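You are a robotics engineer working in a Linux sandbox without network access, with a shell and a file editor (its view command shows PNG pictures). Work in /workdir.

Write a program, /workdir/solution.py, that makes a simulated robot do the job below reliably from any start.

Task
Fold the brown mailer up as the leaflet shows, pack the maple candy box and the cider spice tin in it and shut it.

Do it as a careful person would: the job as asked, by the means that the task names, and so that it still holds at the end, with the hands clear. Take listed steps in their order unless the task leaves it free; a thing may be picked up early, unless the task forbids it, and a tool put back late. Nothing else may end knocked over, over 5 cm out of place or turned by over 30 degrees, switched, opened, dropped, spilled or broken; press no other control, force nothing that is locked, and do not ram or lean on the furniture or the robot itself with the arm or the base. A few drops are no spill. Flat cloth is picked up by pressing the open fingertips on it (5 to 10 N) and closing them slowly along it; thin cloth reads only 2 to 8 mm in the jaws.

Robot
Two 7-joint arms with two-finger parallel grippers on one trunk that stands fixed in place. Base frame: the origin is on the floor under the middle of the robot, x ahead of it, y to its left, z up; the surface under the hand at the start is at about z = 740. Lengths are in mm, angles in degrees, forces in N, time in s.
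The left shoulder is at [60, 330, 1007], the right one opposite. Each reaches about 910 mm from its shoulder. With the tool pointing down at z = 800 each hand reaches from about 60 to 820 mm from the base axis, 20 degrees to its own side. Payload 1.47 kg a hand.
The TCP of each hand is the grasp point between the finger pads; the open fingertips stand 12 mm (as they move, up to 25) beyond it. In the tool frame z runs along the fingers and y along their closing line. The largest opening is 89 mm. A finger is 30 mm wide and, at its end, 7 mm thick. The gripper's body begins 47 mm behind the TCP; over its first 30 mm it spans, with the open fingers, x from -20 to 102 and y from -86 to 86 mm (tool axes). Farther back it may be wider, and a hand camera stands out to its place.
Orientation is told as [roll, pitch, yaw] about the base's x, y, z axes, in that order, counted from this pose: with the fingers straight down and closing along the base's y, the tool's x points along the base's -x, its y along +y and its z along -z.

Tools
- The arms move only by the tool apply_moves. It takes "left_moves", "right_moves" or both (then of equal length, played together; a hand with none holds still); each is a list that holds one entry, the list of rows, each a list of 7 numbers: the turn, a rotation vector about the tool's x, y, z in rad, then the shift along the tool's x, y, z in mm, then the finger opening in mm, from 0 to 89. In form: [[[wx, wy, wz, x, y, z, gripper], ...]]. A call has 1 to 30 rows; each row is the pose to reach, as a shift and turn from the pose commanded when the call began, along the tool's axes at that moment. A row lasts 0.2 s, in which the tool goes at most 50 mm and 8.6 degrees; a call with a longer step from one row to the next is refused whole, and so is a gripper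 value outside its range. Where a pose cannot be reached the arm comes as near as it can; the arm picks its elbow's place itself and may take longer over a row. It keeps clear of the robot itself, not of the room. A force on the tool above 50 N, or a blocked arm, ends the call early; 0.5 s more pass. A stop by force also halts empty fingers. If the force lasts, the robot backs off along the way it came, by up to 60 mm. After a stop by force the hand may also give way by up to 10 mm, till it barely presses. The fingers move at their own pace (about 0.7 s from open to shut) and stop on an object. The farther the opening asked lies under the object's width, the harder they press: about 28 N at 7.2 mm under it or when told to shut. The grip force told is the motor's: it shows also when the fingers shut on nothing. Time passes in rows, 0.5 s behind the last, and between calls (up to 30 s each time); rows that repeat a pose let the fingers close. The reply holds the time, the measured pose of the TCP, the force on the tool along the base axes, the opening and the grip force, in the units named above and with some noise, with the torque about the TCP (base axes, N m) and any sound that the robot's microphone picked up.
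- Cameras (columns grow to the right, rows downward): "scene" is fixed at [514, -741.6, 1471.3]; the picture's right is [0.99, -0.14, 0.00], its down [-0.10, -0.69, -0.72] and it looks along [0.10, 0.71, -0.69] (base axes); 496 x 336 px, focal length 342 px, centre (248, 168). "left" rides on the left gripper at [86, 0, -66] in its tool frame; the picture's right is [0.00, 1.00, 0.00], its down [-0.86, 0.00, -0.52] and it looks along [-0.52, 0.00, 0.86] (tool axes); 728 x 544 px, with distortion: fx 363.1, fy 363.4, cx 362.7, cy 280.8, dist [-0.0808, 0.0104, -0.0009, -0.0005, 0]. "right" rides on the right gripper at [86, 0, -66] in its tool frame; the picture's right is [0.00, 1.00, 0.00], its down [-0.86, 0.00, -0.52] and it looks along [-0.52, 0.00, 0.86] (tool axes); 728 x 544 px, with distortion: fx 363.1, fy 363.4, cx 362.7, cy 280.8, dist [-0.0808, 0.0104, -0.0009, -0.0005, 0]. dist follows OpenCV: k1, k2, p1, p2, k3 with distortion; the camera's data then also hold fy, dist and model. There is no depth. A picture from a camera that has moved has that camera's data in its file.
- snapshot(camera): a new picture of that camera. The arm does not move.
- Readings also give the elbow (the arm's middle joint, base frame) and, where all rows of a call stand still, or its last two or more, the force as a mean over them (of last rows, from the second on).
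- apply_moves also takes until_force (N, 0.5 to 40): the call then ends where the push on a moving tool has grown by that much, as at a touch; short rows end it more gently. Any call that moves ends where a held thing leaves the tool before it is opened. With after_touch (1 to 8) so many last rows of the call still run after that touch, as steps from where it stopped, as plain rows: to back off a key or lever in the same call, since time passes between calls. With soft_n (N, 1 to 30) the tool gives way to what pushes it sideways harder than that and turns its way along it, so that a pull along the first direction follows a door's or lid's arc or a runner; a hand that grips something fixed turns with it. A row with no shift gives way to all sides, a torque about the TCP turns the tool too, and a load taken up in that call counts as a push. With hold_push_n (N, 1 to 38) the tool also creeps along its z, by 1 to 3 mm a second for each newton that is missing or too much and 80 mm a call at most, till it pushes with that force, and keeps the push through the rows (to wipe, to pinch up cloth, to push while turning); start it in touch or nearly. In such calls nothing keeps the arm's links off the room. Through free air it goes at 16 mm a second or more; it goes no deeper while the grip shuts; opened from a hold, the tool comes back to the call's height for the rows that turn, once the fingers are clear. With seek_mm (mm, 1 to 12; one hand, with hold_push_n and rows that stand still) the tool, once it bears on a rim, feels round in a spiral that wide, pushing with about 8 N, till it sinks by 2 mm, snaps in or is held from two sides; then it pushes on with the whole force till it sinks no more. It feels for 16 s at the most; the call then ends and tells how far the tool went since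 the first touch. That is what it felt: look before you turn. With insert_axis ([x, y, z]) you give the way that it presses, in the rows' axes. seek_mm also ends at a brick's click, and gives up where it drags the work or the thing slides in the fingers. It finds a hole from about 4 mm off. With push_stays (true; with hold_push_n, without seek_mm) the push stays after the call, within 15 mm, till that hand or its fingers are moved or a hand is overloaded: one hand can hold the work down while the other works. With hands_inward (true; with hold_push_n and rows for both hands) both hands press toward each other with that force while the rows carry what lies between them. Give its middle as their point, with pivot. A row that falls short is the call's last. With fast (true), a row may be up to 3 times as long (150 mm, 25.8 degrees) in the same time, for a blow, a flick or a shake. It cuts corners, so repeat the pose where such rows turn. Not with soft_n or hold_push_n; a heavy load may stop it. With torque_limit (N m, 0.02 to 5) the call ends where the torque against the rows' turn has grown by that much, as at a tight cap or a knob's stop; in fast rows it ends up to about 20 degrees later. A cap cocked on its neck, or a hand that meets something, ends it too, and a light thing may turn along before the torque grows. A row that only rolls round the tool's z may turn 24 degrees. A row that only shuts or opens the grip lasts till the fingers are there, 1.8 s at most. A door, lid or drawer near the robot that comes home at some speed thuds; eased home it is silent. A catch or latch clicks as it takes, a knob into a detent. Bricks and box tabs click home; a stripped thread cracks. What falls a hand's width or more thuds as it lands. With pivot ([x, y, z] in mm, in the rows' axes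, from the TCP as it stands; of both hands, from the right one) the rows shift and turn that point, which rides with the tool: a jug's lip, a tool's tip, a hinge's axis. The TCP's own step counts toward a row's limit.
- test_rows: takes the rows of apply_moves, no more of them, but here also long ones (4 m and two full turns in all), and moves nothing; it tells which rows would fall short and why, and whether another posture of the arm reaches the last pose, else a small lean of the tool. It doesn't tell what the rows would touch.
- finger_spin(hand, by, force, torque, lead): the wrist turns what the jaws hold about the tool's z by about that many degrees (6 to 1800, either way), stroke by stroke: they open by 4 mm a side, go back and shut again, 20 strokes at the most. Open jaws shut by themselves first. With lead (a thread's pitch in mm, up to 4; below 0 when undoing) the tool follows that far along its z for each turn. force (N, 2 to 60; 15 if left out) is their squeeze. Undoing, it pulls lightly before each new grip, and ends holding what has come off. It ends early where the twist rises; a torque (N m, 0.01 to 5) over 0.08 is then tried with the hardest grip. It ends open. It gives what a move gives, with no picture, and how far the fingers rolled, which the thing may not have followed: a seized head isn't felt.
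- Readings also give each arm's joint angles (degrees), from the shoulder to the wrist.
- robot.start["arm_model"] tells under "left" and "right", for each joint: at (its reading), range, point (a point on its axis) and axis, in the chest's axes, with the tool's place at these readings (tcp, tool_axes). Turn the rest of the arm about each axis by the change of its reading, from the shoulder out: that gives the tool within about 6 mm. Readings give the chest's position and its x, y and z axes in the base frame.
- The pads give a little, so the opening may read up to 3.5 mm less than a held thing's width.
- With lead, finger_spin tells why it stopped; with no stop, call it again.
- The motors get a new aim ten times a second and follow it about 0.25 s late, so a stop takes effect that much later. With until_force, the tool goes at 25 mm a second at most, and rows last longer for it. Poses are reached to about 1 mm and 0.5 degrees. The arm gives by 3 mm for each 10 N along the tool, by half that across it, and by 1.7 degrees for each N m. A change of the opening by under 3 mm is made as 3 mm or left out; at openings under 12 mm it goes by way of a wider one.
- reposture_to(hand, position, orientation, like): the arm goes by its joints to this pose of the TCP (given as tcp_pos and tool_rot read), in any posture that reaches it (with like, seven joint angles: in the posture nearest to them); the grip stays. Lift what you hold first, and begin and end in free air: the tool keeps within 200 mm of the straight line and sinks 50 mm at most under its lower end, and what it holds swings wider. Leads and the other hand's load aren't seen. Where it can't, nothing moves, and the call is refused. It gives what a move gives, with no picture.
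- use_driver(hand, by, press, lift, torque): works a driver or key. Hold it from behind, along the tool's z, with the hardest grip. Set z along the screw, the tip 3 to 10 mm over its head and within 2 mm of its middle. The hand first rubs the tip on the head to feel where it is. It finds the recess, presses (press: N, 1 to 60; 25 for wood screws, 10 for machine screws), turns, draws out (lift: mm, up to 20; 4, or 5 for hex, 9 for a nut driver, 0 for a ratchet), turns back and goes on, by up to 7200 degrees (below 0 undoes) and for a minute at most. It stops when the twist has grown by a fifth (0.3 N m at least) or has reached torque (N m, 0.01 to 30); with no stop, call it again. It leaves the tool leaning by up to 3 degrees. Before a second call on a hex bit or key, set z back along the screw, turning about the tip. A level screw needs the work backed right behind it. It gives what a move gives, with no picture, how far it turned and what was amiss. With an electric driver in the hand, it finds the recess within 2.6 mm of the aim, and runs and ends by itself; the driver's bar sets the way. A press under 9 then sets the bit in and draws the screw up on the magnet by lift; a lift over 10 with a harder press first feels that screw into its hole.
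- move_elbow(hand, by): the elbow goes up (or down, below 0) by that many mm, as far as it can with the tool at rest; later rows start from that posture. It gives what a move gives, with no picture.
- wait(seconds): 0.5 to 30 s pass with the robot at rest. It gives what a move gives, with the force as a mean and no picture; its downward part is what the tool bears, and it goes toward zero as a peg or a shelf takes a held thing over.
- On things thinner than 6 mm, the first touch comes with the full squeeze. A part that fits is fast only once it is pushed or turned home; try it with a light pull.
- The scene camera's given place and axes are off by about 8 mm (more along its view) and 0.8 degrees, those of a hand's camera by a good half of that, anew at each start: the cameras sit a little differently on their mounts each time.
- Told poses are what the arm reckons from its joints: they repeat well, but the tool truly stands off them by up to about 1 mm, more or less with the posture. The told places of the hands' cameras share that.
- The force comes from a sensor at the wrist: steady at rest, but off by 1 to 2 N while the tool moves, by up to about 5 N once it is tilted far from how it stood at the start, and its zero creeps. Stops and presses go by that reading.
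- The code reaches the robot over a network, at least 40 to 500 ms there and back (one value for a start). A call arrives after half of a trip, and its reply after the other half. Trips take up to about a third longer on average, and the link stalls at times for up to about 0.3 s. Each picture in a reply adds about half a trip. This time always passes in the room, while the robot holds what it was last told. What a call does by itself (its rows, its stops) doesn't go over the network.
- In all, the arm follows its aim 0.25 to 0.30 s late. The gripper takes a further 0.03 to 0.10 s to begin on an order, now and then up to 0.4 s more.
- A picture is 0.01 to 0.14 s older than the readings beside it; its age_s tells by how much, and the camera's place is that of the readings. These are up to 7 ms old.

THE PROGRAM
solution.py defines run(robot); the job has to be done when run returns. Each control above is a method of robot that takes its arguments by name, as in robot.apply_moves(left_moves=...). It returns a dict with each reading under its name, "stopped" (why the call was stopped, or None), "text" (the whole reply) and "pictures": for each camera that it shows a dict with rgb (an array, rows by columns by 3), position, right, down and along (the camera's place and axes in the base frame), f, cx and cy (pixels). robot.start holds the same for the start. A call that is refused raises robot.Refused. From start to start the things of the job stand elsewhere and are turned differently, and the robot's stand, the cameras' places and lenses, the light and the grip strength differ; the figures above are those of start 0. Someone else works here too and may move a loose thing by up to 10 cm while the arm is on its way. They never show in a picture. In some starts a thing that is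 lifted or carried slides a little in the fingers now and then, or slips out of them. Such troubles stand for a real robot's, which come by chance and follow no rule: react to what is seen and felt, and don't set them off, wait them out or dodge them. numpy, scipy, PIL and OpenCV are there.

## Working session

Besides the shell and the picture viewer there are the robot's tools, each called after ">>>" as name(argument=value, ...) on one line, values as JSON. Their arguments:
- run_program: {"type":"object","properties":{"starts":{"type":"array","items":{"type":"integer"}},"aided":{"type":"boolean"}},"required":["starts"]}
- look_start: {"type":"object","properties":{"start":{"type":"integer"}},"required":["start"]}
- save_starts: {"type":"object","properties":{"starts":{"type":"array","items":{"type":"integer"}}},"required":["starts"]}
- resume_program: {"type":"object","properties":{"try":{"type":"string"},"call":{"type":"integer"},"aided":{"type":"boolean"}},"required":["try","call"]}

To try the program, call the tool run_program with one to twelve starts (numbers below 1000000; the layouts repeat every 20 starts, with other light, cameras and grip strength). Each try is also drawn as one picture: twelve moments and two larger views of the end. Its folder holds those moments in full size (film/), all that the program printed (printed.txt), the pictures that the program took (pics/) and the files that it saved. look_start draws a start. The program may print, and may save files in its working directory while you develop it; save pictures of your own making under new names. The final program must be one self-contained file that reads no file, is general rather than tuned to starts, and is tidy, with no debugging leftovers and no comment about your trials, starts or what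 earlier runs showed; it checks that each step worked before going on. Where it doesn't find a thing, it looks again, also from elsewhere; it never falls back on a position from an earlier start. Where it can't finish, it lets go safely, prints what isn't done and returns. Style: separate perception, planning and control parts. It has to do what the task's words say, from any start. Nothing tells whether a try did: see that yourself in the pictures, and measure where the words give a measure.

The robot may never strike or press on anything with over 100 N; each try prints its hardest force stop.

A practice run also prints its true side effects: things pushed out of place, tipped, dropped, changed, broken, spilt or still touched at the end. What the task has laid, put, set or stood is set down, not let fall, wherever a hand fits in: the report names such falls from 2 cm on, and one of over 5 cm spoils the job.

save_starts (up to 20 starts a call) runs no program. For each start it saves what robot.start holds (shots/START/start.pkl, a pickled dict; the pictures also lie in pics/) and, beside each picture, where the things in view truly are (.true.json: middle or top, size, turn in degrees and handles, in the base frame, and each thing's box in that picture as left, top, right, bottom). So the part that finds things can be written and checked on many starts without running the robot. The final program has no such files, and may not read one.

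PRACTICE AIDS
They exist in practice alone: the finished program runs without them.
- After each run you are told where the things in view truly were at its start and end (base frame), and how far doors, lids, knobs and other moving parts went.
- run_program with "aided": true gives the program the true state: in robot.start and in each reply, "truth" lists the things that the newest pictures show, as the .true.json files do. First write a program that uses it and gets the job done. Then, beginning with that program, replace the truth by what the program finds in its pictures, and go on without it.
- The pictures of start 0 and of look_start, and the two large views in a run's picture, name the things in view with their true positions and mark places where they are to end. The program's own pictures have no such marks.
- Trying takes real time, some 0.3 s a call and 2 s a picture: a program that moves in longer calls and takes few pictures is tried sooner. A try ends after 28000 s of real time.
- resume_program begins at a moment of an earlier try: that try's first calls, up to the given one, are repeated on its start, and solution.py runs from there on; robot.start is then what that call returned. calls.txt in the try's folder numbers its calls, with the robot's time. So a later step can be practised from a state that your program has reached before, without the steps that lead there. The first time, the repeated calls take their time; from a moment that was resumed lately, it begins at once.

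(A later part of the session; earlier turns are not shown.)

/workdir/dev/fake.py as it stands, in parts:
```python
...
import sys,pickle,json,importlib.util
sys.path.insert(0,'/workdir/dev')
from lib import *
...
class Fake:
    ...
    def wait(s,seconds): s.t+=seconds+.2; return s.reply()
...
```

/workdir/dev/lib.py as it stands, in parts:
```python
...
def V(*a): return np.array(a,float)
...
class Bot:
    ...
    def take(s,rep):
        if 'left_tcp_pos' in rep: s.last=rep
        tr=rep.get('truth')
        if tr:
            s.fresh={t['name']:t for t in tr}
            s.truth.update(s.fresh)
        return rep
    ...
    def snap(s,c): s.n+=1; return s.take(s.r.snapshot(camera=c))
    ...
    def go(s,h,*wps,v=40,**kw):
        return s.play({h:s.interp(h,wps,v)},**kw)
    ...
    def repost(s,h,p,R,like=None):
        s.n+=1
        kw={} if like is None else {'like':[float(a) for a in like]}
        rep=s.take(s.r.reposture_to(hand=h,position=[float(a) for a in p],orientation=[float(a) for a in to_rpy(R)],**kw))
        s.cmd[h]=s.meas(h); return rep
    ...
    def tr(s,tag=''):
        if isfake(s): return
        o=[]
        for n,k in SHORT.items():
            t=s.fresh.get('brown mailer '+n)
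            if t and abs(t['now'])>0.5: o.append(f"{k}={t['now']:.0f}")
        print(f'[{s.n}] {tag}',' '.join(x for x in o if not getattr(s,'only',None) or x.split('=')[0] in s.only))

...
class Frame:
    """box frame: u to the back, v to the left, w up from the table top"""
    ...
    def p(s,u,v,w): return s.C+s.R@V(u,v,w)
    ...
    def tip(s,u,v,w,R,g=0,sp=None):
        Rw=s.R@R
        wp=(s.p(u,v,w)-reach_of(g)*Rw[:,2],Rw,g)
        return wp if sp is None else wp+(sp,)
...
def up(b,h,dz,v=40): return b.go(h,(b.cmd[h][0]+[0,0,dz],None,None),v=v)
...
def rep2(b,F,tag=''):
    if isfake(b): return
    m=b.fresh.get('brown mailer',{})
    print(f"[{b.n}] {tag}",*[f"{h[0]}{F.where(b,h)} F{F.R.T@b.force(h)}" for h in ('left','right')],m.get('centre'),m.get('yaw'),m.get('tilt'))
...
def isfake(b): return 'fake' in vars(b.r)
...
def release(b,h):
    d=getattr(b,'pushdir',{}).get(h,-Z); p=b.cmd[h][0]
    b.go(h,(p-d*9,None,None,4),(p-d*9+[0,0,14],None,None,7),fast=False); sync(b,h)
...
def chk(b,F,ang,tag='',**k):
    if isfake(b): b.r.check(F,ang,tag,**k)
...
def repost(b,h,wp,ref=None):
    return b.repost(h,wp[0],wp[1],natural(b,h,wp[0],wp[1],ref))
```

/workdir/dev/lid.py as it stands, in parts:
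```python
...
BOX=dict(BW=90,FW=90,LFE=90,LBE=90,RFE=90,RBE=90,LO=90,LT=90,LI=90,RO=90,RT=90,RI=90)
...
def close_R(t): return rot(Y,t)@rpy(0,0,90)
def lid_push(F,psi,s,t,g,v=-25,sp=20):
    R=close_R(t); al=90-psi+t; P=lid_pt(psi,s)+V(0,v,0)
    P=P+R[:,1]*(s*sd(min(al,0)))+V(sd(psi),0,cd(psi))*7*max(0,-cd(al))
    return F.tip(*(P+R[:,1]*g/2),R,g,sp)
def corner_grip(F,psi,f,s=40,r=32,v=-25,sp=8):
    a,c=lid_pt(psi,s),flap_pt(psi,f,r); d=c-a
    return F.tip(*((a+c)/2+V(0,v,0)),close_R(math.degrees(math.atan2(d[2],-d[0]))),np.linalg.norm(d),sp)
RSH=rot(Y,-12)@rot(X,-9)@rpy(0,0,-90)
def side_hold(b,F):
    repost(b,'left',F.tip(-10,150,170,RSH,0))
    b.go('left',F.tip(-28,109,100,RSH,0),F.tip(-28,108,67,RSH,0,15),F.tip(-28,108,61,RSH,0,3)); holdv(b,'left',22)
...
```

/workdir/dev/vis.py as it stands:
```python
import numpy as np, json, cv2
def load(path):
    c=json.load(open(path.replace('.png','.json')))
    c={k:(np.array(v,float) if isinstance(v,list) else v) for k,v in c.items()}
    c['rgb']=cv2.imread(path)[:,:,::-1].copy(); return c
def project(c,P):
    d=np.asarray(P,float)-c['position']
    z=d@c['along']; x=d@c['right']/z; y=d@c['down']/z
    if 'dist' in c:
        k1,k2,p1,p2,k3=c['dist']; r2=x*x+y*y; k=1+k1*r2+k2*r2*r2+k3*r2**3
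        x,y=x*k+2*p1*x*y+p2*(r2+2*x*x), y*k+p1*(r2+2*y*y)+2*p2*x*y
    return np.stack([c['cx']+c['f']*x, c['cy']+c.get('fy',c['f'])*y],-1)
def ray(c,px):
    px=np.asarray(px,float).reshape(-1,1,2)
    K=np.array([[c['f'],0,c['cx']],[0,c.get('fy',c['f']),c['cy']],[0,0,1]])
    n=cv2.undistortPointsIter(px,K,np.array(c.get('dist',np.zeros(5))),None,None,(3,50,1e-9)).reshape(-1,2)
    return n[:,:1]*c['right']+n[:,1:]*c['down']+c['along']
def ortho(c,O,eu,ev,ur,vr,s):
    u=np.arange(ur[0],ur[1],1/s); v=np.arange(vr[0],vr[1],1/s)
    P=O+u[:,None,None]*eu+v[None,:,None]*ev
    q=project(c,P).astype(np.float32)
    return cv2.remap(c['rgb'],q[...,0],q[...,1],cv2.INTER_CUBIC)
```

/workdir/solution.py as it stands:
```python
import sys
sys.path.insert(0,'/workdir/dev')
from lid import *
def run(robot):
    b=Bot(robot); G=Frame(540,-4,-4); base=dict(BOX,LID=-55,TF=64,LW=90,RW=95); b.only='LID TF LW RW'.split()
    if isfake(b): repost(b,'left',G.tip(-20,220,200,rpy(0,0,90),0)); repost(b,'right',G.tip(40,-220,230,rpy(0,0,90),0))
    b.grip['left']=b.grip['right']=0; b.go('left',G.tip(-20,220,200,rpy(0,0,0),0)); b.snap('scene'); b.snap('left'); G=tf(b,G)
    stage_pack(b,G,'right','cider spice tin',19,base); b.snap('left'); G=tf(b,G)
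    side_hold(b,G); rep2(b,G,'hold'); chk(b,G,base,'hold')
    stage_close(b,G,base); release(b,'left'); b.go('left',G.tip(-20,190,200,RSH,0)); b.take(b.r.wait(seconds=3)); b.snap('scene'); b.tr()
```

View /workdir/pics/a.png

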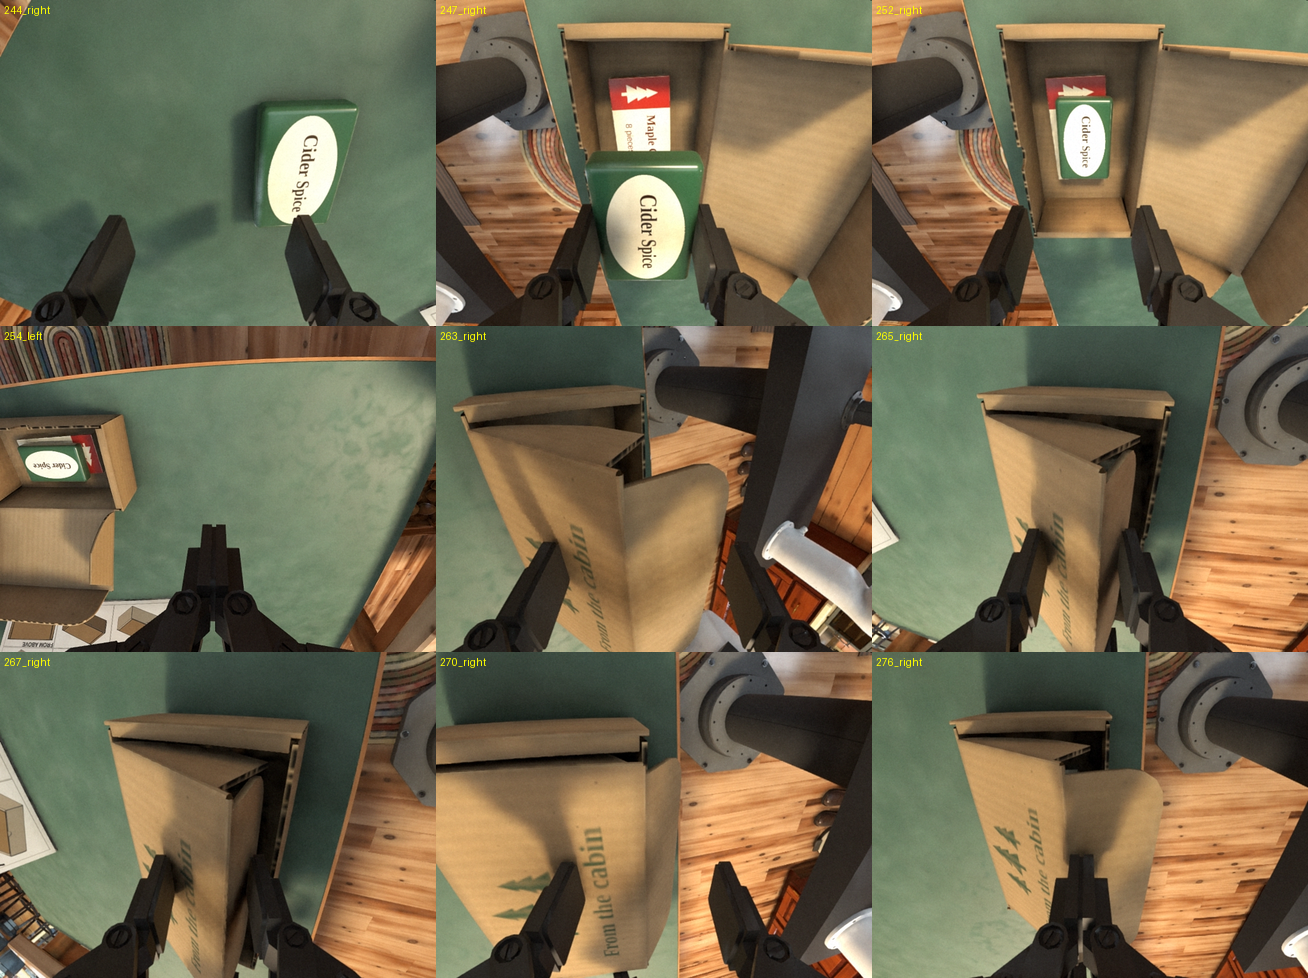

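```bash
cd /workdir; cat >> dev/lid.py <<'E'
def stage_close2(b,F,base):
    h='right'; L=lambda psi,f=64:{**base,'LID':90-psi,'TF':f}
    for seg in ([(35,116,40,26),(28,116,40,26),(23,113,40,26),(19,109,40,26)],):
        b.go(h,*[corner_grip(F,*a) for a in seg]); rep2(b,F,seg[-1]); b.tr(); chk(b,F,L(*seg[-1][:2]),seg[-1]); b.snap(h)
    for seg in ([(18,40,-22,46),(16,40,-8,50),(13,38,6,52)],[(7,36,12,52),(0,34,12,52)],[(-3,34,12,52)]):
        b.go(h,*[lid_push(F,*a,sp=4) for a in seg]); rep2(b,F,seg[-1]); b.tr(); chk(b,F,L(seg[-1][0],90+seg[-1][0]*.5),seg[-1])
    b.snap(h); b.take(b.r.wait(seconds=5))
    up(b,h,40,v=4); b.tr('free'); b.snap(h); b.go(h,F.tip(-35,-25,110,close_R(0),0),N,N,F.tip(-35,-25,68,close_R(0),0,10)); b.tr('above')
    b.go(h,F.tip(-35,-25,54,close_R(0),0,2),until_force=12); rep2(b,F,'press'); b.tr()
    b.go(h,F.tip(-35,-25,130,close_R(0),0,10)); b.tr('free'); b.snap(h)
E
cat > dev/all3b.py <<'E'
import sys
sys.path.insert(0,'/workdir/dev')
from lid import *
def run(robot):
    b=Bot(robot); G=Frame(539.5,-4,-4); base=dict(BOX,LID=-55,TF=64,LW=90,RW=95); b.only='LID TF LW RW'.split()
    if isfake(b): side_hold(b,G); repost(b,'right',corner_grip(G,35,116))
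    b.grip['left']=0; b.snap('right')
    stage_close2(b,G,base); release(b,'left'); b.go('left',G.tip(-20,190,200,RSH,0)); b.take(b.r.wait(seconds=20)); b.snap('scene'); b.tr()
E
python3 dev/fake.py 0 440 dev/all3b.py | cut -c1-200 | tail -20; cp dev/all3b.py solution.py
```

```text
    #1 repost left [19, 1, 0, 127, 9, 39, 98] err 0
    #2 t=5 n=8 l: J4m48 low57pad-1 q[22,12,3,133,10,20,102] 
    #3 t=7 n=4 l: J4m48 low57pad-1 q[22,12,3,133,10,20,102] 
    #4 repost right [40, 16, -4, 119, -13, 35, 140] err 0
    #5 t=12 n=7 r: J7m23 low66pad1 q[45,16,-9,126,-25,26,152] gap37box/box
      chk (19, 109, 40, 26) l.pad-1/LFE:3 l.pad-1/LO:-1 l.pad-1/LT:-1 l.pad-1/LI:1 l.pad-1/LW:4 r.pad1/FW:4 r.pad-1/LID:1 r.pad1/TF:1
    #6 t=14 n=5 r: J7m18 low62pad1 q[32,25,1,105,4,55,125] gap37box/box
      chk (13, 38, 6, 52) l.pad-1/LFE:3 l.pad-1/LO:-1 l.pad-1/LT:-1 l.pad-1/LI:1 l.pad-1/LW:4 r.pad-1/LID:-0
    #7 t=15 n=3 r: J7m53 low62pad-1 q[30,29,2,100,7,61,122] gap37box/box
      chk (0, 34, 12, 52) l.pad-1/LID:4 l.pad-1/LFE:3 l.pad-1/LO:-1 l.pad-1/LT:-1 l.pad-1/LI:1 l.pad-1/LW:4 r.pad-1/LID:-0
    #8 t=16 n=1 r: J7m53 low59pad-1 q[30,29,2,100,7,61,122] gap38box/box
      chk (-3, 34, 12, 52) l.pad-1/LFE:3 l.pad-1/LO:-1 l.pad-1/LT:-1 l.pad-1/LI:1 r.pad-1/LID:-0
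    #9 t=24 n=10 r: J7m52 low63pad-1 q[30,26,2,98,7,66,123] gap38box/box
    #10 t=27 n=9 r: J7m46 low68pad-1 q[34,22,1,111,0,46,129] gap37box/box
    #11 t=29 n=7 r: J7m46 low54pad-1 q[34,24,1,112,0,44,129] gap37box/box
    #12 t=31 n=8 r: J7m46 low63pad-1 q[34,17,1,108,0,55,129] gap37box/box
    #13 t=33 n=5 l: J4m48 low60pad-1 q[22,10,3,132,9,24,102] gap41box/box
    #14 t=34 n=4 l: J4m49 low108pad-1 q[16,-5,-2,127,9,45,93] gap57box/box
```

>>> resume_program(try="031_start0", call=213, aided=true)

```text
start 0: the program ran to its end; ended at 500 s after 18 calls; force stops 0; side effects: none; picture: runs/032_start0/film.png
truly, at the start (base frame, mm): brown mailer middle [600.0, -109.0, 741.0], turned -91.0 degrees; maple candy box middle [568.0, 284.0, 748.0], turned -34.0 degrees; brown mailer inside top [604.0, -109.0, 743.0], turned -91.0 degrees; cider spice tin middle [582.0, -384.0, 748.0], turned -41.0 degrees; brown mailer right front ear middle [516.0, -226.0, 741.0], turned to -0.0 degrees (shut 90.0, open 0.0); brown mailer right inner wall middle [597.0, -302.0, 741.0], turned to 0.0 degrees (shut 90.0, open 0.0); brown mailer right wall top middle [597.0, -270.0, 741.0], turned to 0.0 degrees (shut 90.0, open 0.0); brown mailer right outer wall middle [598.0, -237.0, 741.0], turned to -0.0 degrees (shut 90.0, open 0.0); brown mailer front wall middle [517.0, -108.0, 741.0], turned to 0.0 degrees (shut 90.0, open 0.0); brown mailer right back ear middle [680.0, -229.0, 741.0], turned to 0.0 degrees (shut 90.0, open 0.0); brown mailer back wall middle [684.0, -111.0, 741.0], turned to -0.0 degrees (shut 90.0, open 0.0); brown mailer left front ear middle [520.0, 11.0, 741.0], turned to -0.0 degrees (shut 90.0, open 0.0); brown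 mailer right lid wing middle [764.0, -221.0, 741.0], turned to 0.0 degrees (shut 90.0, open 0.0); brown mailer left inner wall middle [604.0, 84.0, 741.0], turned to 0.0 degrees (shut 90.0, open 0.0); brown mailer left wall top middle [603.0, 52.0, 741.0], turned to 0.0 degrees (shut 90.0, open 0.0); brown mailer left outer wall middle [603.0, 19.0, 741.0], turned to -0.0 degrees (shut 90.0, open 0.0)
truly, at the end (base frame, mm): brown mailer middle [538.0, -2.0, 741.0], turned -93.0 degrees; maple candy box middle [534.0, 4.0, 751.0], turned -90.0 degrees; brown mailer inside top [542.0, -2.0, 743.0], turned -93.0 degrees; brown mailer lid middle [538.0, -2.0, 798.0], turned to 91.5 degrees (shut 90.0, open 0.0); brown mailer right wall top middle [533.0, -97.0, 800.0], turned to 92.7 degrees (shut 90.0, open 0.0); brown mailer front wall middle [483.0, 1.0, 771.0], turned to 89.3 degrees (shut 90.0, open 0.0); brown mailer tuck flap middle [486.0, 1.0, 770.0], turned to 88.1 degrees (shut 90.0, open 0.0); brown mailer right lid wing middle [534.0, -86.0, 777.0], turned to 95.9 degrees (shut 90.0, open 0.0); brown mailer right front ear middle [502.0, -95.0, 770.0], turned to 89.5 degrees (shut 90.0, open 0.0); brown mailer right inner wall middle [533.0, -93.0, 771.0], turned to 86.6 degrees (shut 90.0, open 0.0); brown mailer right outer wall middle [533.0, -100.0, 771.0], turned to 89.5 degrees (shut 90.0, open 0.0); brown mailer back wall middle [591.0, -4.0, 771.0], turned to 91.0 degrees (shut 90.0, open 0.0); brown mailer right back ear middle [563.0, -98.0, 769.0], turned to 89.5 degrees (shut 90.0, open 0.0); brown mailer left wall top middle [542.0, 94.0, 801.0], turned to 83.9 degrees (shut 90.0, open 0.0); brown mailer left lid wing middle [543.0, 85.0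, 777.0], turned to 91.3 degrees (shut 90.0, open 0.0); brown mailer left inner wall middle [542.0, 90.0, 772.0], turned to 95.4 degrees (shut 90.0, open 0.0)
truly, parts that move: brown mailer right front ear turns from 90 (shut) to 0 (open) degrees: -0 at the start, -0 to 89.5 on the way, 89.5 at the end; brown mailer right inner wall turns from 90 (shut) to 0 (open) degrees: 0 at the start, 0 to 86.6 on the way, 86.6 at the end; brown mailer right wall top turns from 90 (shut) to 0 (open) degrees: 0 at the start, 0 to 92.7 on the way, 92.7 at the end; brown mailer right outer wall turns from 90 (shut) to 0 (open) degrees: -0 at the start, -0 to 89.5 on the way, 89.5 at the end; brown mailer front wall turns from 90 (shut) to 0 (open) degrees: 0 at the start, 0 to 90.4 on the way, 89.3 at the end; brown mailer right back ear turns from 90 (shut) to 0 (open) degrees: 0 at the start, 0 to 89.5 on the way, 89.5 at the end; brown mailer back wall turns from 90 (shut) to 0 (open) degrees: -0 at the start, -0 to 91.3 on the way, 91 at the end; brown mailer left front ear turns from 90 (shut) to 0 (open) degrees: -0 at the start, -0 to 89.5 on the way, 89.5 at the end
[2] (19, 109, 40, 26) l[-28.1 107.7  61.5] F[ 3.3 -2.5 18.7] r[-24.1 -25.1  76.6] F[-0.1  0.3  2.6] [539.0, -4.0, 741.0] -94.0 0
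[2]  LID=68 LW=91 RW=96 TF=114
[4] (13, 38, 6, 52) l[-28.2 107.7  61.5] F[ 2.5 -2.3 19.3] r[-32.8 -25.6  80.1] F[ 1.8 -0.7  2.7] [539.0, -4.0, 741.0] -94.0 0
[4]  LID=75 LW=91 RW=96 TF=102
[5] (0, 34, 12, 52) l[-28.2 107.7  61.5] F[ 2.8 -2.4 19. ] r[-37.9 -24.7  69.9] F[ 2.2 -0.3  3.9] [539.0, -4.0, 741.0] -94.0 0
[5]  LID=88 LW=91 RW=96 TF=91
[6] (-3, 34, 12, 52) l[-28.2 107.7  61.5] F[ 3.  -2.3 18.9] r[-38.9 -24.8  66.6] F[ 1.9 -0.1  4. ] [539.0, -4.0, 741.0] -94.0 0
[6]  LID=91 LW=91 RW=96 TF=88
[8] free LID=91 LW=91 RW=96 TF=88
[10] above LID=91 LW=91 RW=96 TF=88
[11] press l[-28.4 107.9  61.5] F[ 2.6 -2.3 19. ] r[-33.3 -25.1  58.9] F[-3.1 -2.5  8.9] [539.0, -4.0, 741.0] -94.0 0
[11]  LID=92 LW=91 RW=96 TF=88
[12] free LID=92 LW=91 RW=96 TF=88
[16]  LID=92 LW=91 RW=96 TF=88
```

View /workdir/runs/032_start0/film.png

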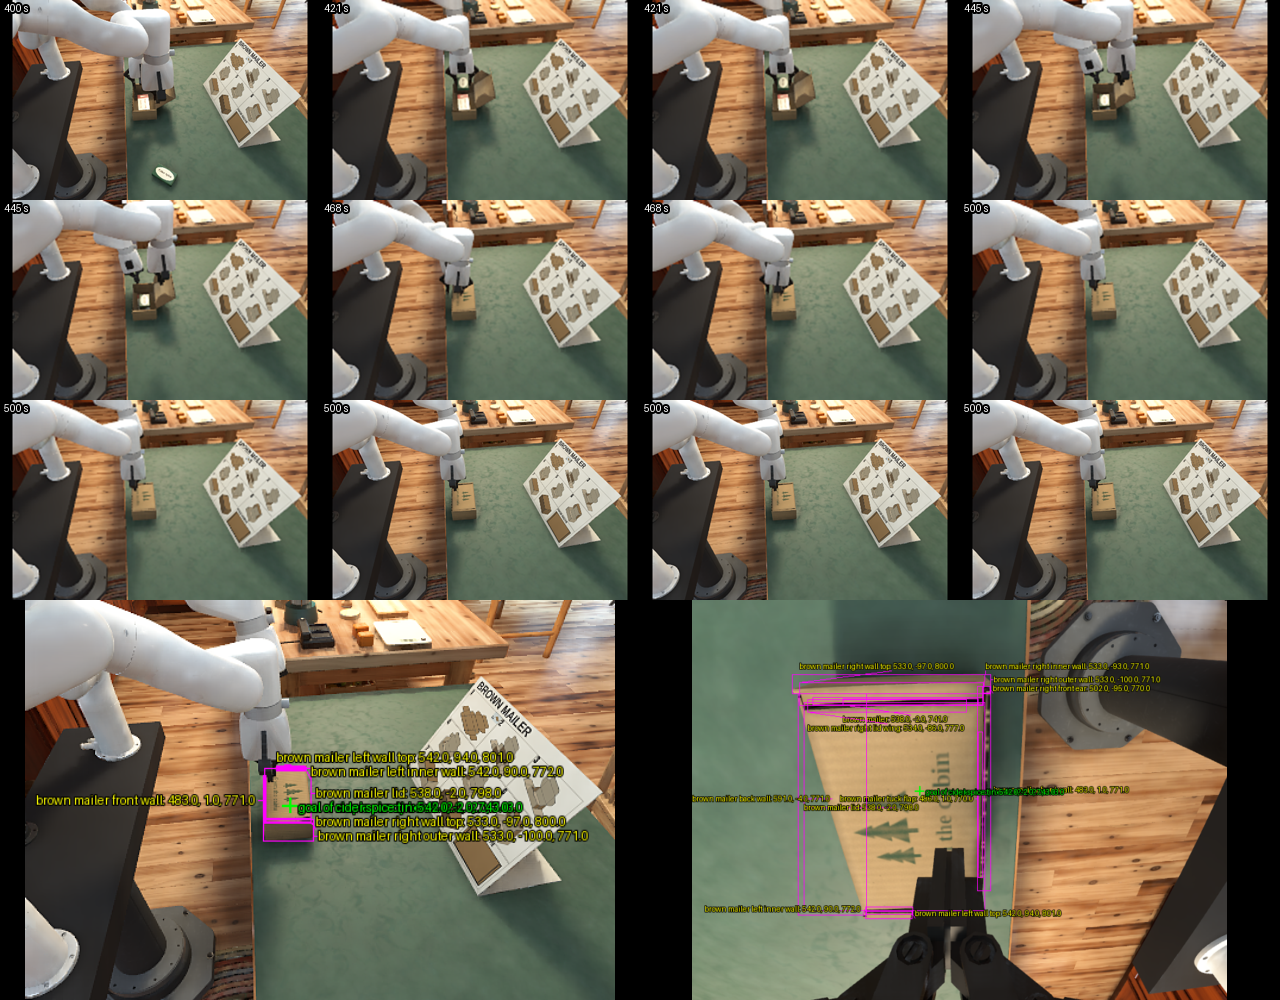

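```bash
cd /workdir
ls runs | tr '\n' ' '; ls runs/*/pics/*.png | wc -l; nproc; free -g | head -2
```

```text
002_start5 003_start0 004_start0 005_start0 006_start0 007_start0 008_start0 009_start0 010_start0 011_start0 012_start0 013_start0 014_start0 015_start0 016_start0 017_start0 018_start0 019_start0 020_start0 021_start0 022_start0 023_start0 024_start0 025_start0 026_start0 027_start0 028_start0 029_start0 030_start0 031_start0 032_start0 153
2
               total        used        free      shared  buff/cache   available
Mem:               3           0           3           0           0           3
```

```bash
cd /workdir; python3 - <<'E'
import json,pickle,numpy as np
for i in range(20):
    T={}
    for c in ['scene','left','right']:
        for t in json.load(open(f'shots/{i}/pics/000_{c}.true.json'))['things']: T[t['name']]=t
    d=pickle.load(open(f'shots/{i}/start.pkl','rb'))
    f=lambda n:(T[n]['centre'][:2],T[n]['yaw']+(90 if n=='brown mailer' else 0)) if n in T else None
    print(i,f('brown mailer'),T['brown mailer']['foot_top_z'],T['brown mailer']['size'][0],f('maple candy box'),f('cider spice tin'),np.round(d['left_tcp_pos']),np.round(d['right_tcp_pos']),np.round(d['chest position']))
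print({k:(v if k!='rgb' else v.shape) for k,v in d['pictures']['left'].items()})
E
python3 - <<'E'
from PIL import Image
W=Image.new('RGB',(5*291,4*218))
for i in range(20):
    W.paste(Image.open(f'/workdir/shots/{i}/pics/000_{"left" if i%2 else "right"}.png').resize((291,218),Image.LANCZOS),(291*(i%5),218*(i//5)))
W.save('/workdir/pics/a.png')
E
```

```text
0 ([600.0, -109.0], -1.0) [740.0, 743.0] 196.0 ([568.0, 284.0], -34.0) ([582.0, -384.0], -41.0) [ 385.   72. 1074.] [ 470. -287.  975.] [   0.    0. 1007.]
1 ([609.0, 87.0], -15.0) [740.0, 743.0] 196.0 ([596.0, 456.0], -149.0) ([608.0, -227.0], 48.0) [ 406.  222. 1083.] [ 512.  -78. 1076.] [  -0.    0. 1007.]
2 ([551.0, -70.0], -11.0) [740.0, 743.0] 196.0 ([539.0, 315.0], -125.0) ([528.0, -388.0], -126.0) [ 448.  115. 1016.] [ 484. -260.  973.] [   0.    0. 1007.]
3 ([528.0, -148.0], -6.0) [740.0, 743.0] 196.0 ([554.0, 262.0], -92.0) ([552.0, -414.0], -131.0) [ 388.   56. 1073.] [ 467. -272.  984.] [  -0.    0. 1007.]
4 ([568.0, 8.0], -34.0) [740.0, 743.0] 196.0 ([605.0, 337.0], 84.0) ([612.0, -307.0], 161.0) [ 348.  608. 1022.] [ 417. -200. 1036.] [   0.   -0. 1007.]
5 ([575.0, -37.0], 11.0) [740.0, 743.0] 196.0 ([621.0, 294.0], 175.0) ([617.0, -342.0], 114.0) [ 433.  163. 1065.] [ 514. -198.  991.] [   0.   -0. 1007.]
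6 ([594.0, -68.0], 10.0) [740.0, 743.0] 196.0 ([563.0, 291.0], -156.0) ([605.0, -324.0], 19.0) [437. 152. 987.] [ 390. -248. 1081.] [   0.    0. 1007.]
7 ([581.0, -79.0], -23.0) [740.0, 743.0] 196.0 ([533.0, 194.0], 167.0) ([530.0, -454.0], 59.0) [ 388.   51. 1077.] [ 570. -324.  997.] [  -0.    0. 1007.]
8 ([570.0, 29.0], -38.0) [740.0, 743.0] 196.0 ([546.0, 337.0], -35.0) ([575.0, -349.0], 69.0) [604. 272. 996.] [ 422. -191. 1070.] [  -0.    0. 1007.]
9 ([606.0, -49.0], 18.0) [740.0, 743.0] 196.0 ([577.0, 345.0], 55.0) ([612.0, -355.0], -67.0) [ 442.  138. 1063.] [ 430. -172. 1049.] [   0.   -0. 1007.]
10 ([592.0, -94.0], 34.0) [740.0, 743.0] 196.0 ([598.0, 295.0], -13.0) ([593.0, -410.0], -14.0) [ 440.  143. 1015.] [ 469. -282. 1000.] [  -0.   -0. 1007.]
11 ([565.0, 42.0], 9.0) [740.0, 743.0] 196.0 ([577.0, 441.0], 62.0) ([552.0, -243.0], -71.0) [ 386.  256. 1064.] [ 443. -134. 1047.] [   0.   -0. 1007.]
12 ([558.0, -71.0], 18.0) [740.0, 743.0] 196.0 ([517.0, 299.0], 71.0) ([580.0, -377.0], 109.0) [ 436.  156. 1069.] [ 413. -208. 1075.] [  -0.    0. 1007.]
13 ([548.0, -69.0], -29.0) [740.0, 743.0] 196.0 ([586.0, 233.0], 72.0) ([558.0, -439.0], -82.0) [ 447.  123. 1000.] [ 403. -227. 1066.] [   0.    0. 1007.]
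14 ([599.0, 40.0], 12.0) [740.0, 743.0] 196.0 ([619.0, 353.0], -48.0) ([581.0, -337.0], 55.0) [ 430.  170. 1009.] [ 454. -664. 1002.] [   0.   -0. 1007.]
15 ([574.0, -158.0], -21.0) [740.0, 743.0] 196.0 ([567.0, 209.0], -8.0) ([578.0, -422.0], 72.0) [ 385.   73. 1081.] [ 387. -253. 1076.] [  -0.    0. 1007.]
16 ([597.0, -83.0], 29.0) [740.0, 743.0] 196.0 ([608.0, 353.0], -21.0) ([622.0, -337.0], 140.0) [ 371.  124. 1077.] [ 332. -625. 1018.] [  -0.   -0. 1007.]
17 ([573.0, -84.0], -27.0) [740.0, 743.0] 196.0 ([619.0, 282.0], 65.0) ([621.0, -367.0], -32.0) [ 476.  637. 1036.] [ 481. -233.  998.] [   0.    0. 1007.]
18 ([586.0, -135.0], 14.0) [740.0, 743.0] 196.0 ([630.0, 198.0], -168.0) ([626.0, -420.0], -109.0) [ 444.  133. 1044.] [ 512. -346. 1021.] [  -0.   -0. 1007.]
19 ([547.0, -119.0], -13.0) [740.0, 743.0] 196.0 ([527.0, 227.0], 145.0) ([549.0, -376.0], -167.0) [452.  98. 984.] [ 407. -220. 1074.] [  -0.   -0. 1007.]
{'position': array([ 365.7,   97.7, 1051.5]), 'right': array([8.e-04, 1.e+00, 1.e-04]), 'down': array([ 8.566e-01, -7.000e-04,  5.161e-01]), 'along': array([ 5.161e-01, -3.000e-04, -8.566e-01]), 'f': 363.1, 'cx': 362.7, 'cy': 280.8, 'fy': 363.4, 'dist': array([-0.0808,  0.0104, -0.0009, -0.0005,  0.    ]), 'model': 'radial', 'age_s': 0.117, 'rgb': (544, 728, 3)}
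```

View /workdir/pics/a.png

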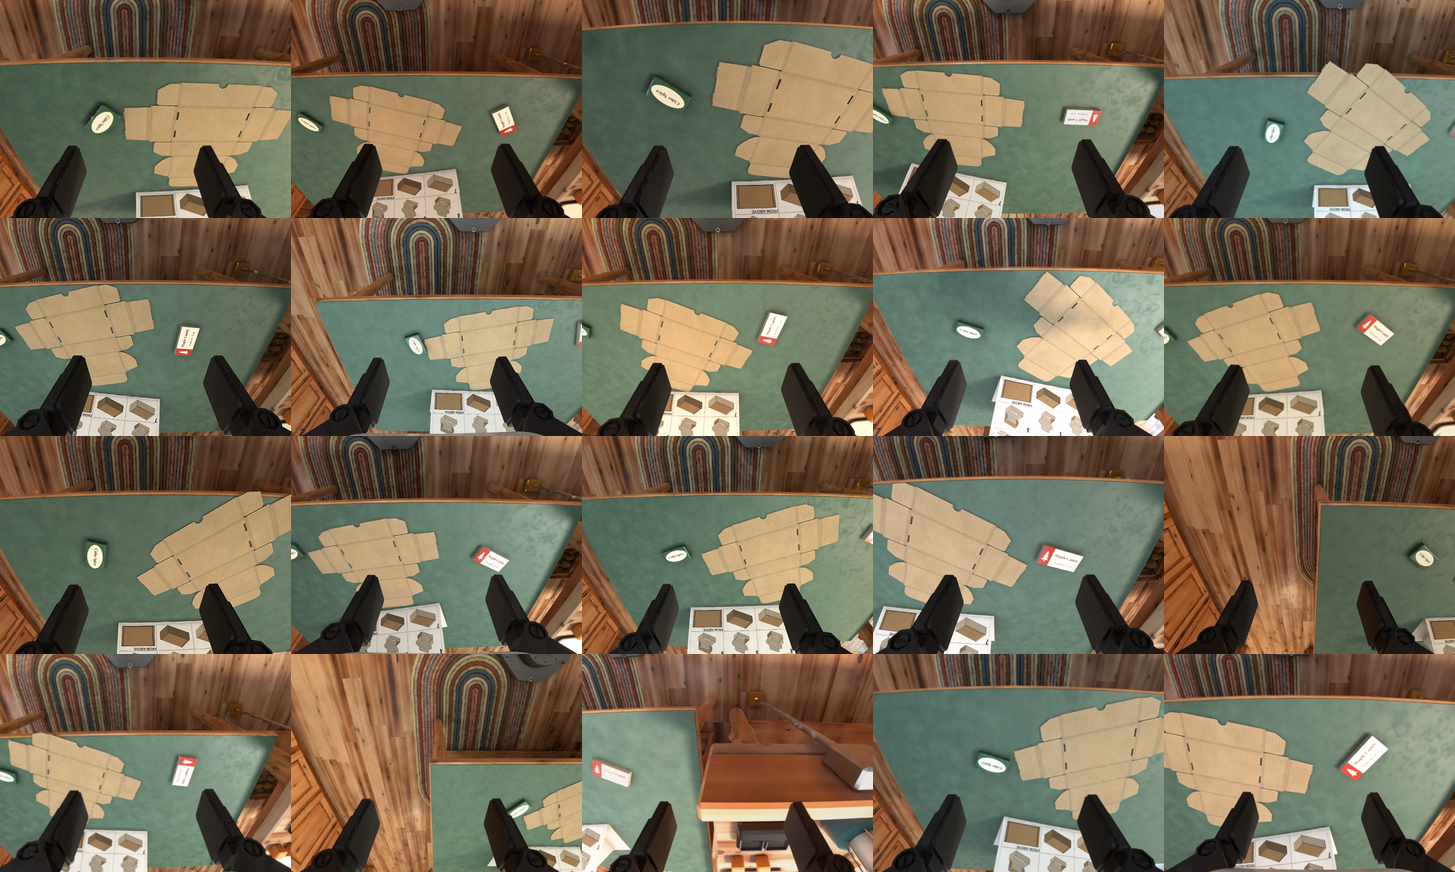

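```bash
cd /workdir; cat > /tmp/cs.py <<'E'
import sys; sys.path.insert(0,'/workdir/dev')
from lib import *
import vis,cv2
for i in range(20):
  for cam in ['left','right']:
    T={}
    for c in ['scene','left','right']:
        for t in json.load(open(f'shots/{i}/pics/000_{c}.true.json'))['things']: T[t['name']]=t
    c=vis.load(f'shots/{i}/pics/000_{cam}.png'); m=T['brown mailer']; F=Frame(*m['centre'][:2],m['yaw']+90)
    im=cv2.GaussianBlur(c['rgb'],(0,0),1.5).astype(float)
    def samp(P):
        q=vis.project(c,P).round().astype(int); k=(q[:,0]>0)&(q[:,0]<727)&(q[:,1]>0)&(q[:,1]<340)
        v=im[q[k,1],q[k,0]]
        if len(v)<5: return '      -      '
        return '%s rg%+.2f gb%+.2f'%(np.median(v,0).astype(int),np.median(np.log(v[:,0]/v[:,1])),np.median(np.log(v[:,1]/v[:,2])))
    card=np.array([F.p(u,v,3) for u in range(-40,100,10) for v in range(-80,80,10)])
    tab=np.array([F.p(u,s*v,0) for u in range(80,200,10) for v in range(165,200,10) for s in(1,-1)])
    if (i+(cam=='left'))%2==0 or i<4: print(i,cam[0],samp(card),'|',samp(tab),'| finger',im[500,120].astype(int), im[430,195].astype(int))
E
python3 /tmp/cs.py
```

```text
0 l [198 166 122] rg+0.18 gb+0.30 |       -       | finger [12  8  6] [41 36 29]
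0 r [198 163 114] rg+0.19 gb+0.36 |       -       | finger [8 7 7] [46 41 32]
1 l [189 149 103] rg+0.24 gb+0.37 | [ 88 103  81] rg-0.16 gb+0.23 | finger [12  8  7] [28 23 16]
1 r [189 160 117] rg+0.17 gb+0.31 | [ 95 117 100] rg-0.20 gb+0.15 | finger [27 23 21] [36 32 28]
2 l [188 154 113] rg+0.20 gb+0.31 | [80 98 82] rg-0.21 gb+0.18 | finger [10  6  5] [35 32 27]
2 r [192 157 114] rg+0.20 gb+0.32 | [ 83 100  83] rg-0.18 gb+0.19 | finger [38 33 32] [36 31 26]
3 l [197 162 119] rg+0.19 gb+0.31 | [ 86 107  87] rg-0.21 gb+0.21 | finger [11  8  6] [56 50 43]
3 r [205 169 122] rg+0.20 gb+0.33 | [ 92 110  89] rg-0.18 gb+0.21 | finger [31 26 24] [36 31 23]
4 r [197 181 147] rg+0.08 gb+0.21 | [ 95 129 120] rg-0.30 gb+0.07 | finger [31 33 37] [46 47 44]
5 l [187 160 120] rg+0.16 gb+0.29 | [ 94 116  98] rg-0.21 gb+0.17 | finger [11  8  7] [25 22 17]
6 r [210 187 146] rg+0.12 gb+0.25 | [115 142 127] rg-0.21 gb+0.12 | finger [15 14 13] [34 32 29]
7 l [234 188 132] rg+0.21 gb+0.36 | [116 135 108] rg-0.15 gb+0.22 | finger [31 27 24] [42 37 29]
8 r [241 206 164] rg+0.15 gb+0.23 | [107 136 122] rg-0.25 gb+0.11 | finger [21 17 17] [49 45 40]
9 l [206 170 121] rg+0.19 gb+0.34 | [106 125 101] rg-0.17 gb+0.22 | finger [28 27 25] [45 39 31]
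10 r [193 161 115] rg+0.18 gb+0.34 | [111 126 106] rg-0.13 gb+0.17 | finger [32 26 24] [36 32 26]
11 l [196 167 126] rg+0.16 gb+0.28 | [101 126 108] rg-0.22 gb+0.16 | finger [30 27 26] [35 32 27]
12 r [213 180 131] rg+0.17 gb+0.32 | [130 147 119] rg-0.12 gb+0.21 | finger [11 11 11] [21 19 19]
13 l [209 180 142] rg+0.15 gb+0.23 | [ 98 126 114] rg-0.26 gb+0.10 | finger [14 10  9] [31 28 25]
14 r       -       |       -       | finger [24 18 15] [28 24 19]
15 l [211 181 139] rg+0.15 gb+0.27 | [ 93 120 103] rg-0.25 gb+0.16 | finger [13  8  6] [50 47 42]
16 r       -       |       -       | finger [18 13  8] [46 44 36]
17 l       -       |       -       | finger [45 38 33] [52 35 25]
18 r [199 174 137] rg+0.13 gb+0.24 | [125 146 128] rg-0.15 gb+0.13 | finger [16 12 10] [37 36 33]
19 l [215 178 136] rg+0.19 gb+0.27 | [ 92 115  99] rg-0.21 gb+0.15 | finger [33 27 27] [33 30 25]
```

```bash
cd /workdir; python3 - <<'E'
import sys; sys.path.insert(0,'/workdir/dev')
from lib import *
import vis,cv2
c=vis.load('runs/031_start0/pics/254_left.png')
a=vis.ortho(c,V(0,0,740),X,Y,(420,470),(150,250),5)
c=vis.load('runs/030_start0/pics/188_left.png')
b=vis.ortho(c,V(0,0,740),X,Y,(420,470),(40,140),5)
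c=vis.load('shots/2/pics/000_right.png')
d=vis.ortho(c,V(0,0,740),X,Y,(370,420),(-300,-200),5)
im=np.hstack([a,b,d])[:,:,::-1].copy()
for k in range(0,250,50): cv2.line(im,(0,k),(10,k),(255,255,255),1)
cv2.imwrite('pics/a.png',im)
E
```

```text
(no output)
```

View /workdir/pics/a.png

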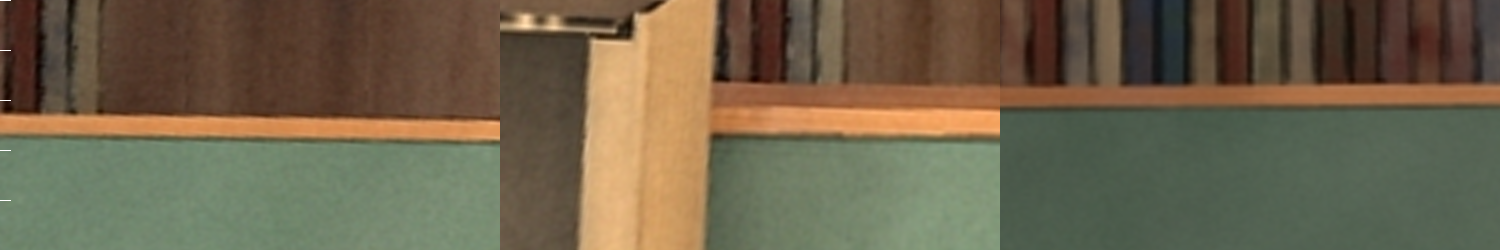

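```bash
cd /workdir; for r in 020 021 023 024 025 027 028 029; do echo "== $r"; tail -n +4 runs/${r}_start0/solution.py | cut -c1-330; done; cat runs/024_start0/printed.txt | cut -c1-170 | head -40
```

```text
== 020
def run(robot):
    b=Bot(robot); F=true_frame(b)
    b.go('right',back_pusher(F,20,190,90,15)); holdv(b,'left',25)
    stage_back2(b,F)
== 021
def run(robot):
    b=Bot(robot); F=Frame(471,-21.4,0.2)
    b.go('right',back_pusher(F,15,190,90,15))
    stage_back2(b,F); stage_front(b,F); F=tf(b,F)
    b.go('left',against(F,(-110,120,150),Z,RF))
    stage_ears(b,F,'left')
    swap(b,F,'left',0,35,80); F=tf(b,F)
    stage_ears(b,F,'right'); b.snap('scene'); b.snap('right')
== 023
def run(robot):
    b=Bot(robot); b.snap('scene'); b.snap('right'); F=Frame(472,-18,-1.8)
    base=dict(BW=79,FW=79,LID=-9,LFE=90,RFE=90,LBE=90,RBE=90)
    b.grip['left']=80; b.grip['right']=0
    release(b,'left'); b.go('left',holder(F,'left',8,48,20,0),(None,None,None)); put_holder(b,F,'left',8,48,0)
    stage_side(b,F,'right',base); b.snap('scene'); stage_side2(b,F,'right',base); b.snap('right'); b.snap('scene'); b.snap('left')
== 024
def run(robot):
    b=Bot(robot); b.snap('scene'); b.snap('left'); F=true_frame(b)
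    b.grip['left']=0; b.grip['right']=80
    stage_raise(b,F); stage_pinch(b,F); F=tf(b,F); stage_right(b,F)
    b.snap('right'); b.snap('scene'); b.snap('left')
== 025
def run(robot):
    b=Bot(robot); b.snap('scene'); b.snap('right')
    b.grip['left']=80; b.grip['right']=0; F=Frame(472,-18,-1.8)
    release(b,'left'); b.go('left',holder(F,'left',2,48,20,0),(None,None,None)); put_holder(b,F,'left',2,48,0); F=tf(b,F)
    stage_right(b,F)
    b.snap('right'); b.snap('scene'); b.snap('left')
== 027
def run(robot):
    b=Bot(robot); b.snap('scene'); b.snap('left'); h='right'
    b.grip['left']=0; b.grip['right']=0; F=Frame(467,-15,-1.9)
    base=dict(BW=75,FW=79,LFE=90,LBE=90,RFE=90,RBE=90)
    stage_up(b,F,h,base)
    b.go(h,(None,None,13),(None,None,None)); sync(b,h); rep(b,F,h,'g13'); b.tr()
    b.go(h,(None,None,26),(None,None,None)); rep(b,F,h,'g26'); b.tr(); b.snap('right')
== 028
def run(robot):
    b=Bot(robot); b.snap('scene'); b.snap('right'); h='right'; b.only='FW BW RO RT RI'.split()
    b.grip['left']=0; b.grip['right']=26; F=Frame(462,-15,-2.2); R=side_R(-1,0,0,4)
    W=lambda g,z,sp=4: F.tip(-4,-(99.7-g/2),z,R,g,sp)
    b.go(h,W(30,22),W(36,9),(None,None,None)); rep(b,F,h,'low'); b.tr()
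    for g in (28,22,16,12):
        b.go(h,W(g,9,2),(None,None,None),(None,None,None)); rep(b,F,h,g); b.tr()
    b.go(h,W(9,9,2),(None,None,0),(None,None,None),(None,None,None)); rep(b,F,h,'shut'); b.tr()
    b.go(h,(None,None,13),(None,None,None)); sync(b,h); rep(b,F,h,'g13'); b.tr()
    b.go(h,(None,None,26),(None,None,None)); rep(b,F,h,'g26'); b.tr(); b.snap('right')
== 029
def run(robot):
    b=Bot(robot); b.snap('scene'); b.snap('right'); b.only='FW BW RO RT RI LO LT LI LFE LBE'.split()
    b.grip['left']=0; b.grip['right']=26; F=Frame(462,-15,-2.2); R=rpy(0,-4,0); base={}
    stage_seat(b,F,'right'); b.snap('right')
    b.go('right',F.tip(0,-50,80,R,0)); put_holder(b,F,'right',0,-48,0)
    release(b,'left') if 0 else None
    b.go('left',(None,None,30),(None,None,None)); sync(b,'left'); b.go('left',F.tip(0,96,85,R,30)); b.snap('left'); b.tr('ears free'); F=tf(b,F)
    stage_lift(b,F,'left',base); stage_over(b,F,'left',base); b.snap('left'); stage_roll2(b,F,'left',base); stage_seat(b,F,'left')
    release(b,'right'); b.go2([F.tip(0,150,200,R,0)],[F.tip(0,-50,100,R,0),F.tip(0,-150,200,R,0)]); b.snap('left'); b.snap('right'); b.snap('scene'); b.tr()
frame [475.  -17.8] -1.7
[4] raise l[71.8 71.9 44.6] F[ 6.9  4.3 -4.9] r[ 20.8 -39.    0.9] F[-7.1 -2.9 25.8] [470.0, -18.0, 743.0] -89.0 1
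[4]  FW=71 BW=78 LFE=89 LBE=88 RO=1 LID=-5 LW=12
[5] free FW=71 BW=75 LBE=88 RO=1 LID=-1 LW=1
[7] raise l[-68.   69.3  46.7] F[-1.9  1.1 -0.3] r[ 21.5 -40.2 -19.2] F[2.2 0.7 9.1] [475.0, -17.0, 741.0] -92.0 0
[7]  FW=92 BW=71 LFE=88 LBE=88 LID=-1
[8] free FW=79 BW=71 LFE=88 LBE=88 LID=-1
[13] pinched l tip [ 0.3 95.8 22.6] F [0.4 1.  0. ] w 3.2
[13]  FW=79 BW=71 LFE=90 LBE=90 LW=1
[14] down l tip [ 2.5 93.5 13.9] F [-4.6  3.2 19.6] w 3.2
[14]  FW=89 BW=77 LFE=93 LBE=93 LW=1
[15] hold l[ 2.8 94.8 12.1] F[-1.3  2.8 19.6] r[ 19.2 -40.4 -19.6] F[-2.2  0.5  9.6] [474.0, -17.0, 741.0] -92.0 0
[15]  FW=91 BW=77 LFE=92 LBE=92 LW=1
frame [474.2 -17. ] -2.1
  NOTE 17 ['stopped in row 5 (right hand): the held thing left the tool']
[22] RBE l[ 1.8 93.5  6.5] F[ 1.6 -1.1 18. ] r[ 23.7 -64.2  38. ] F[-1.3  0.1  0.1] [472.0, -18.0, 742.0] -93.0 0
[22]  BW=84 LFE=91 LBE=90 RBE=157 LW=1
[23] free FW=93 LFE=91 LBE=90 RBE=82 LW=1
[26] RFE l[ 1.6 97.2  5.5] F[ 1.8  3.8 20.4] r[-23.9 -64.6  38. ] F[0.4 0.3 0.5] [476.0, -14.0, 742.0] -91.0 0
[26]  FW=92 BW=86 LFE=90 RFE=164 LBE=91 RBE=82 LW=1
[27] free FW=92 BW=86 LFE=90 LBE=91 RBE=67 LW=1
ue -26.443060843795557
[30] under r tip [ -51.2 -214.6  -24.1] F [-0.3  0.4  0.2] w 0.0
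[31] (60, 6, -8, 32, 90) l[ 2.6 94.6  5.6] F[ 2.7 -0.5 18.4] r[  -7.4 -159.1   89.9] F[-0.5  0.3  0.1] [485.0, -16.0, 742.0] -85.0 0
[31]  FW=92 BW=85 LFE=90 RFE=86 LBE=93 RO=4 RT=29 LW=1
[32] (88, 6, -8, 8, 90) l[ 2.1 94.7  5.6] F[ 1.9 -0.7 18.8] r[  -7.7 -109.4  106.6] F[-0.2  0.2  0.1] [484.0, -17.0, 742.0] -86.0 0
[32]  FW=92 BW=85 LFE=90 RFE=86 LBE=92 RBE=68 RO=4 LW=1
[33] (88, 6, -8, 0, 0) l[ 1.6 94.3  5.5] F[ 2.  -1.  17.7] r[  -8.  -107.6  102.3] F[ 0.1 -0.2 -0.1] [480.0, -17.0, 742.0] -88.0 0
[33]  FW=92 BW=85 LFE=90 RFE=86 LBE=91 RBE=68 RO=4 LW=1
[34] (90, 45, -6, 0, 0) l[ 1.3 94.3  5.4] F[ 1.6 -0.6 18.7] r[ -4.8 -52.7  68.4] F[-0.1  0.1  0.2] [479.0, -18.0, 742.0] -89.0 0
[34]  FW=92 BW=85 LFE=89 RFE=86 LBE=90 RBE=68 LID=-1 LW=1
[35] (45, 56) r tip [ -2.7 -83.4  68.3] F [-0.2  0.1  0. ] w 56.0
[35]  FW=92 BW=85 LFE=89 RFE=86 LBE=90 RBE=68 RO=4 LW=1
[36] (52, 55) r tip [ -3.1 -80.2  57.4] F [-0.3  0.2  0.2] w 56.0
[36]  FW=92 LFE=89 RFE=86 LBE=90 RBE=68 RO=4 RT=29 LW=1
[37] (60, 49) r tip [ -2.8 -80.4  45.1] F [-0.4  0.2  0.1] w 49.6
[37]  FW=92 LFE=89 RFE=86 LBE=90 RBE=68 RO=4 RT=29 LW=1
[38] (68, 41) r tip [ -3.3 -82.7  35.1] F [-0.2  0.2  0.1] w 40.4
[38]  FW=92 LFE=89 RFE=86 LBE=90 RBE=68 RO=4 RT=29 LW=1
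[39] (75, 32) r tip [ -3.3 -85.7  28.1] F [-0.2  0.1  0. ] w 31.6
```

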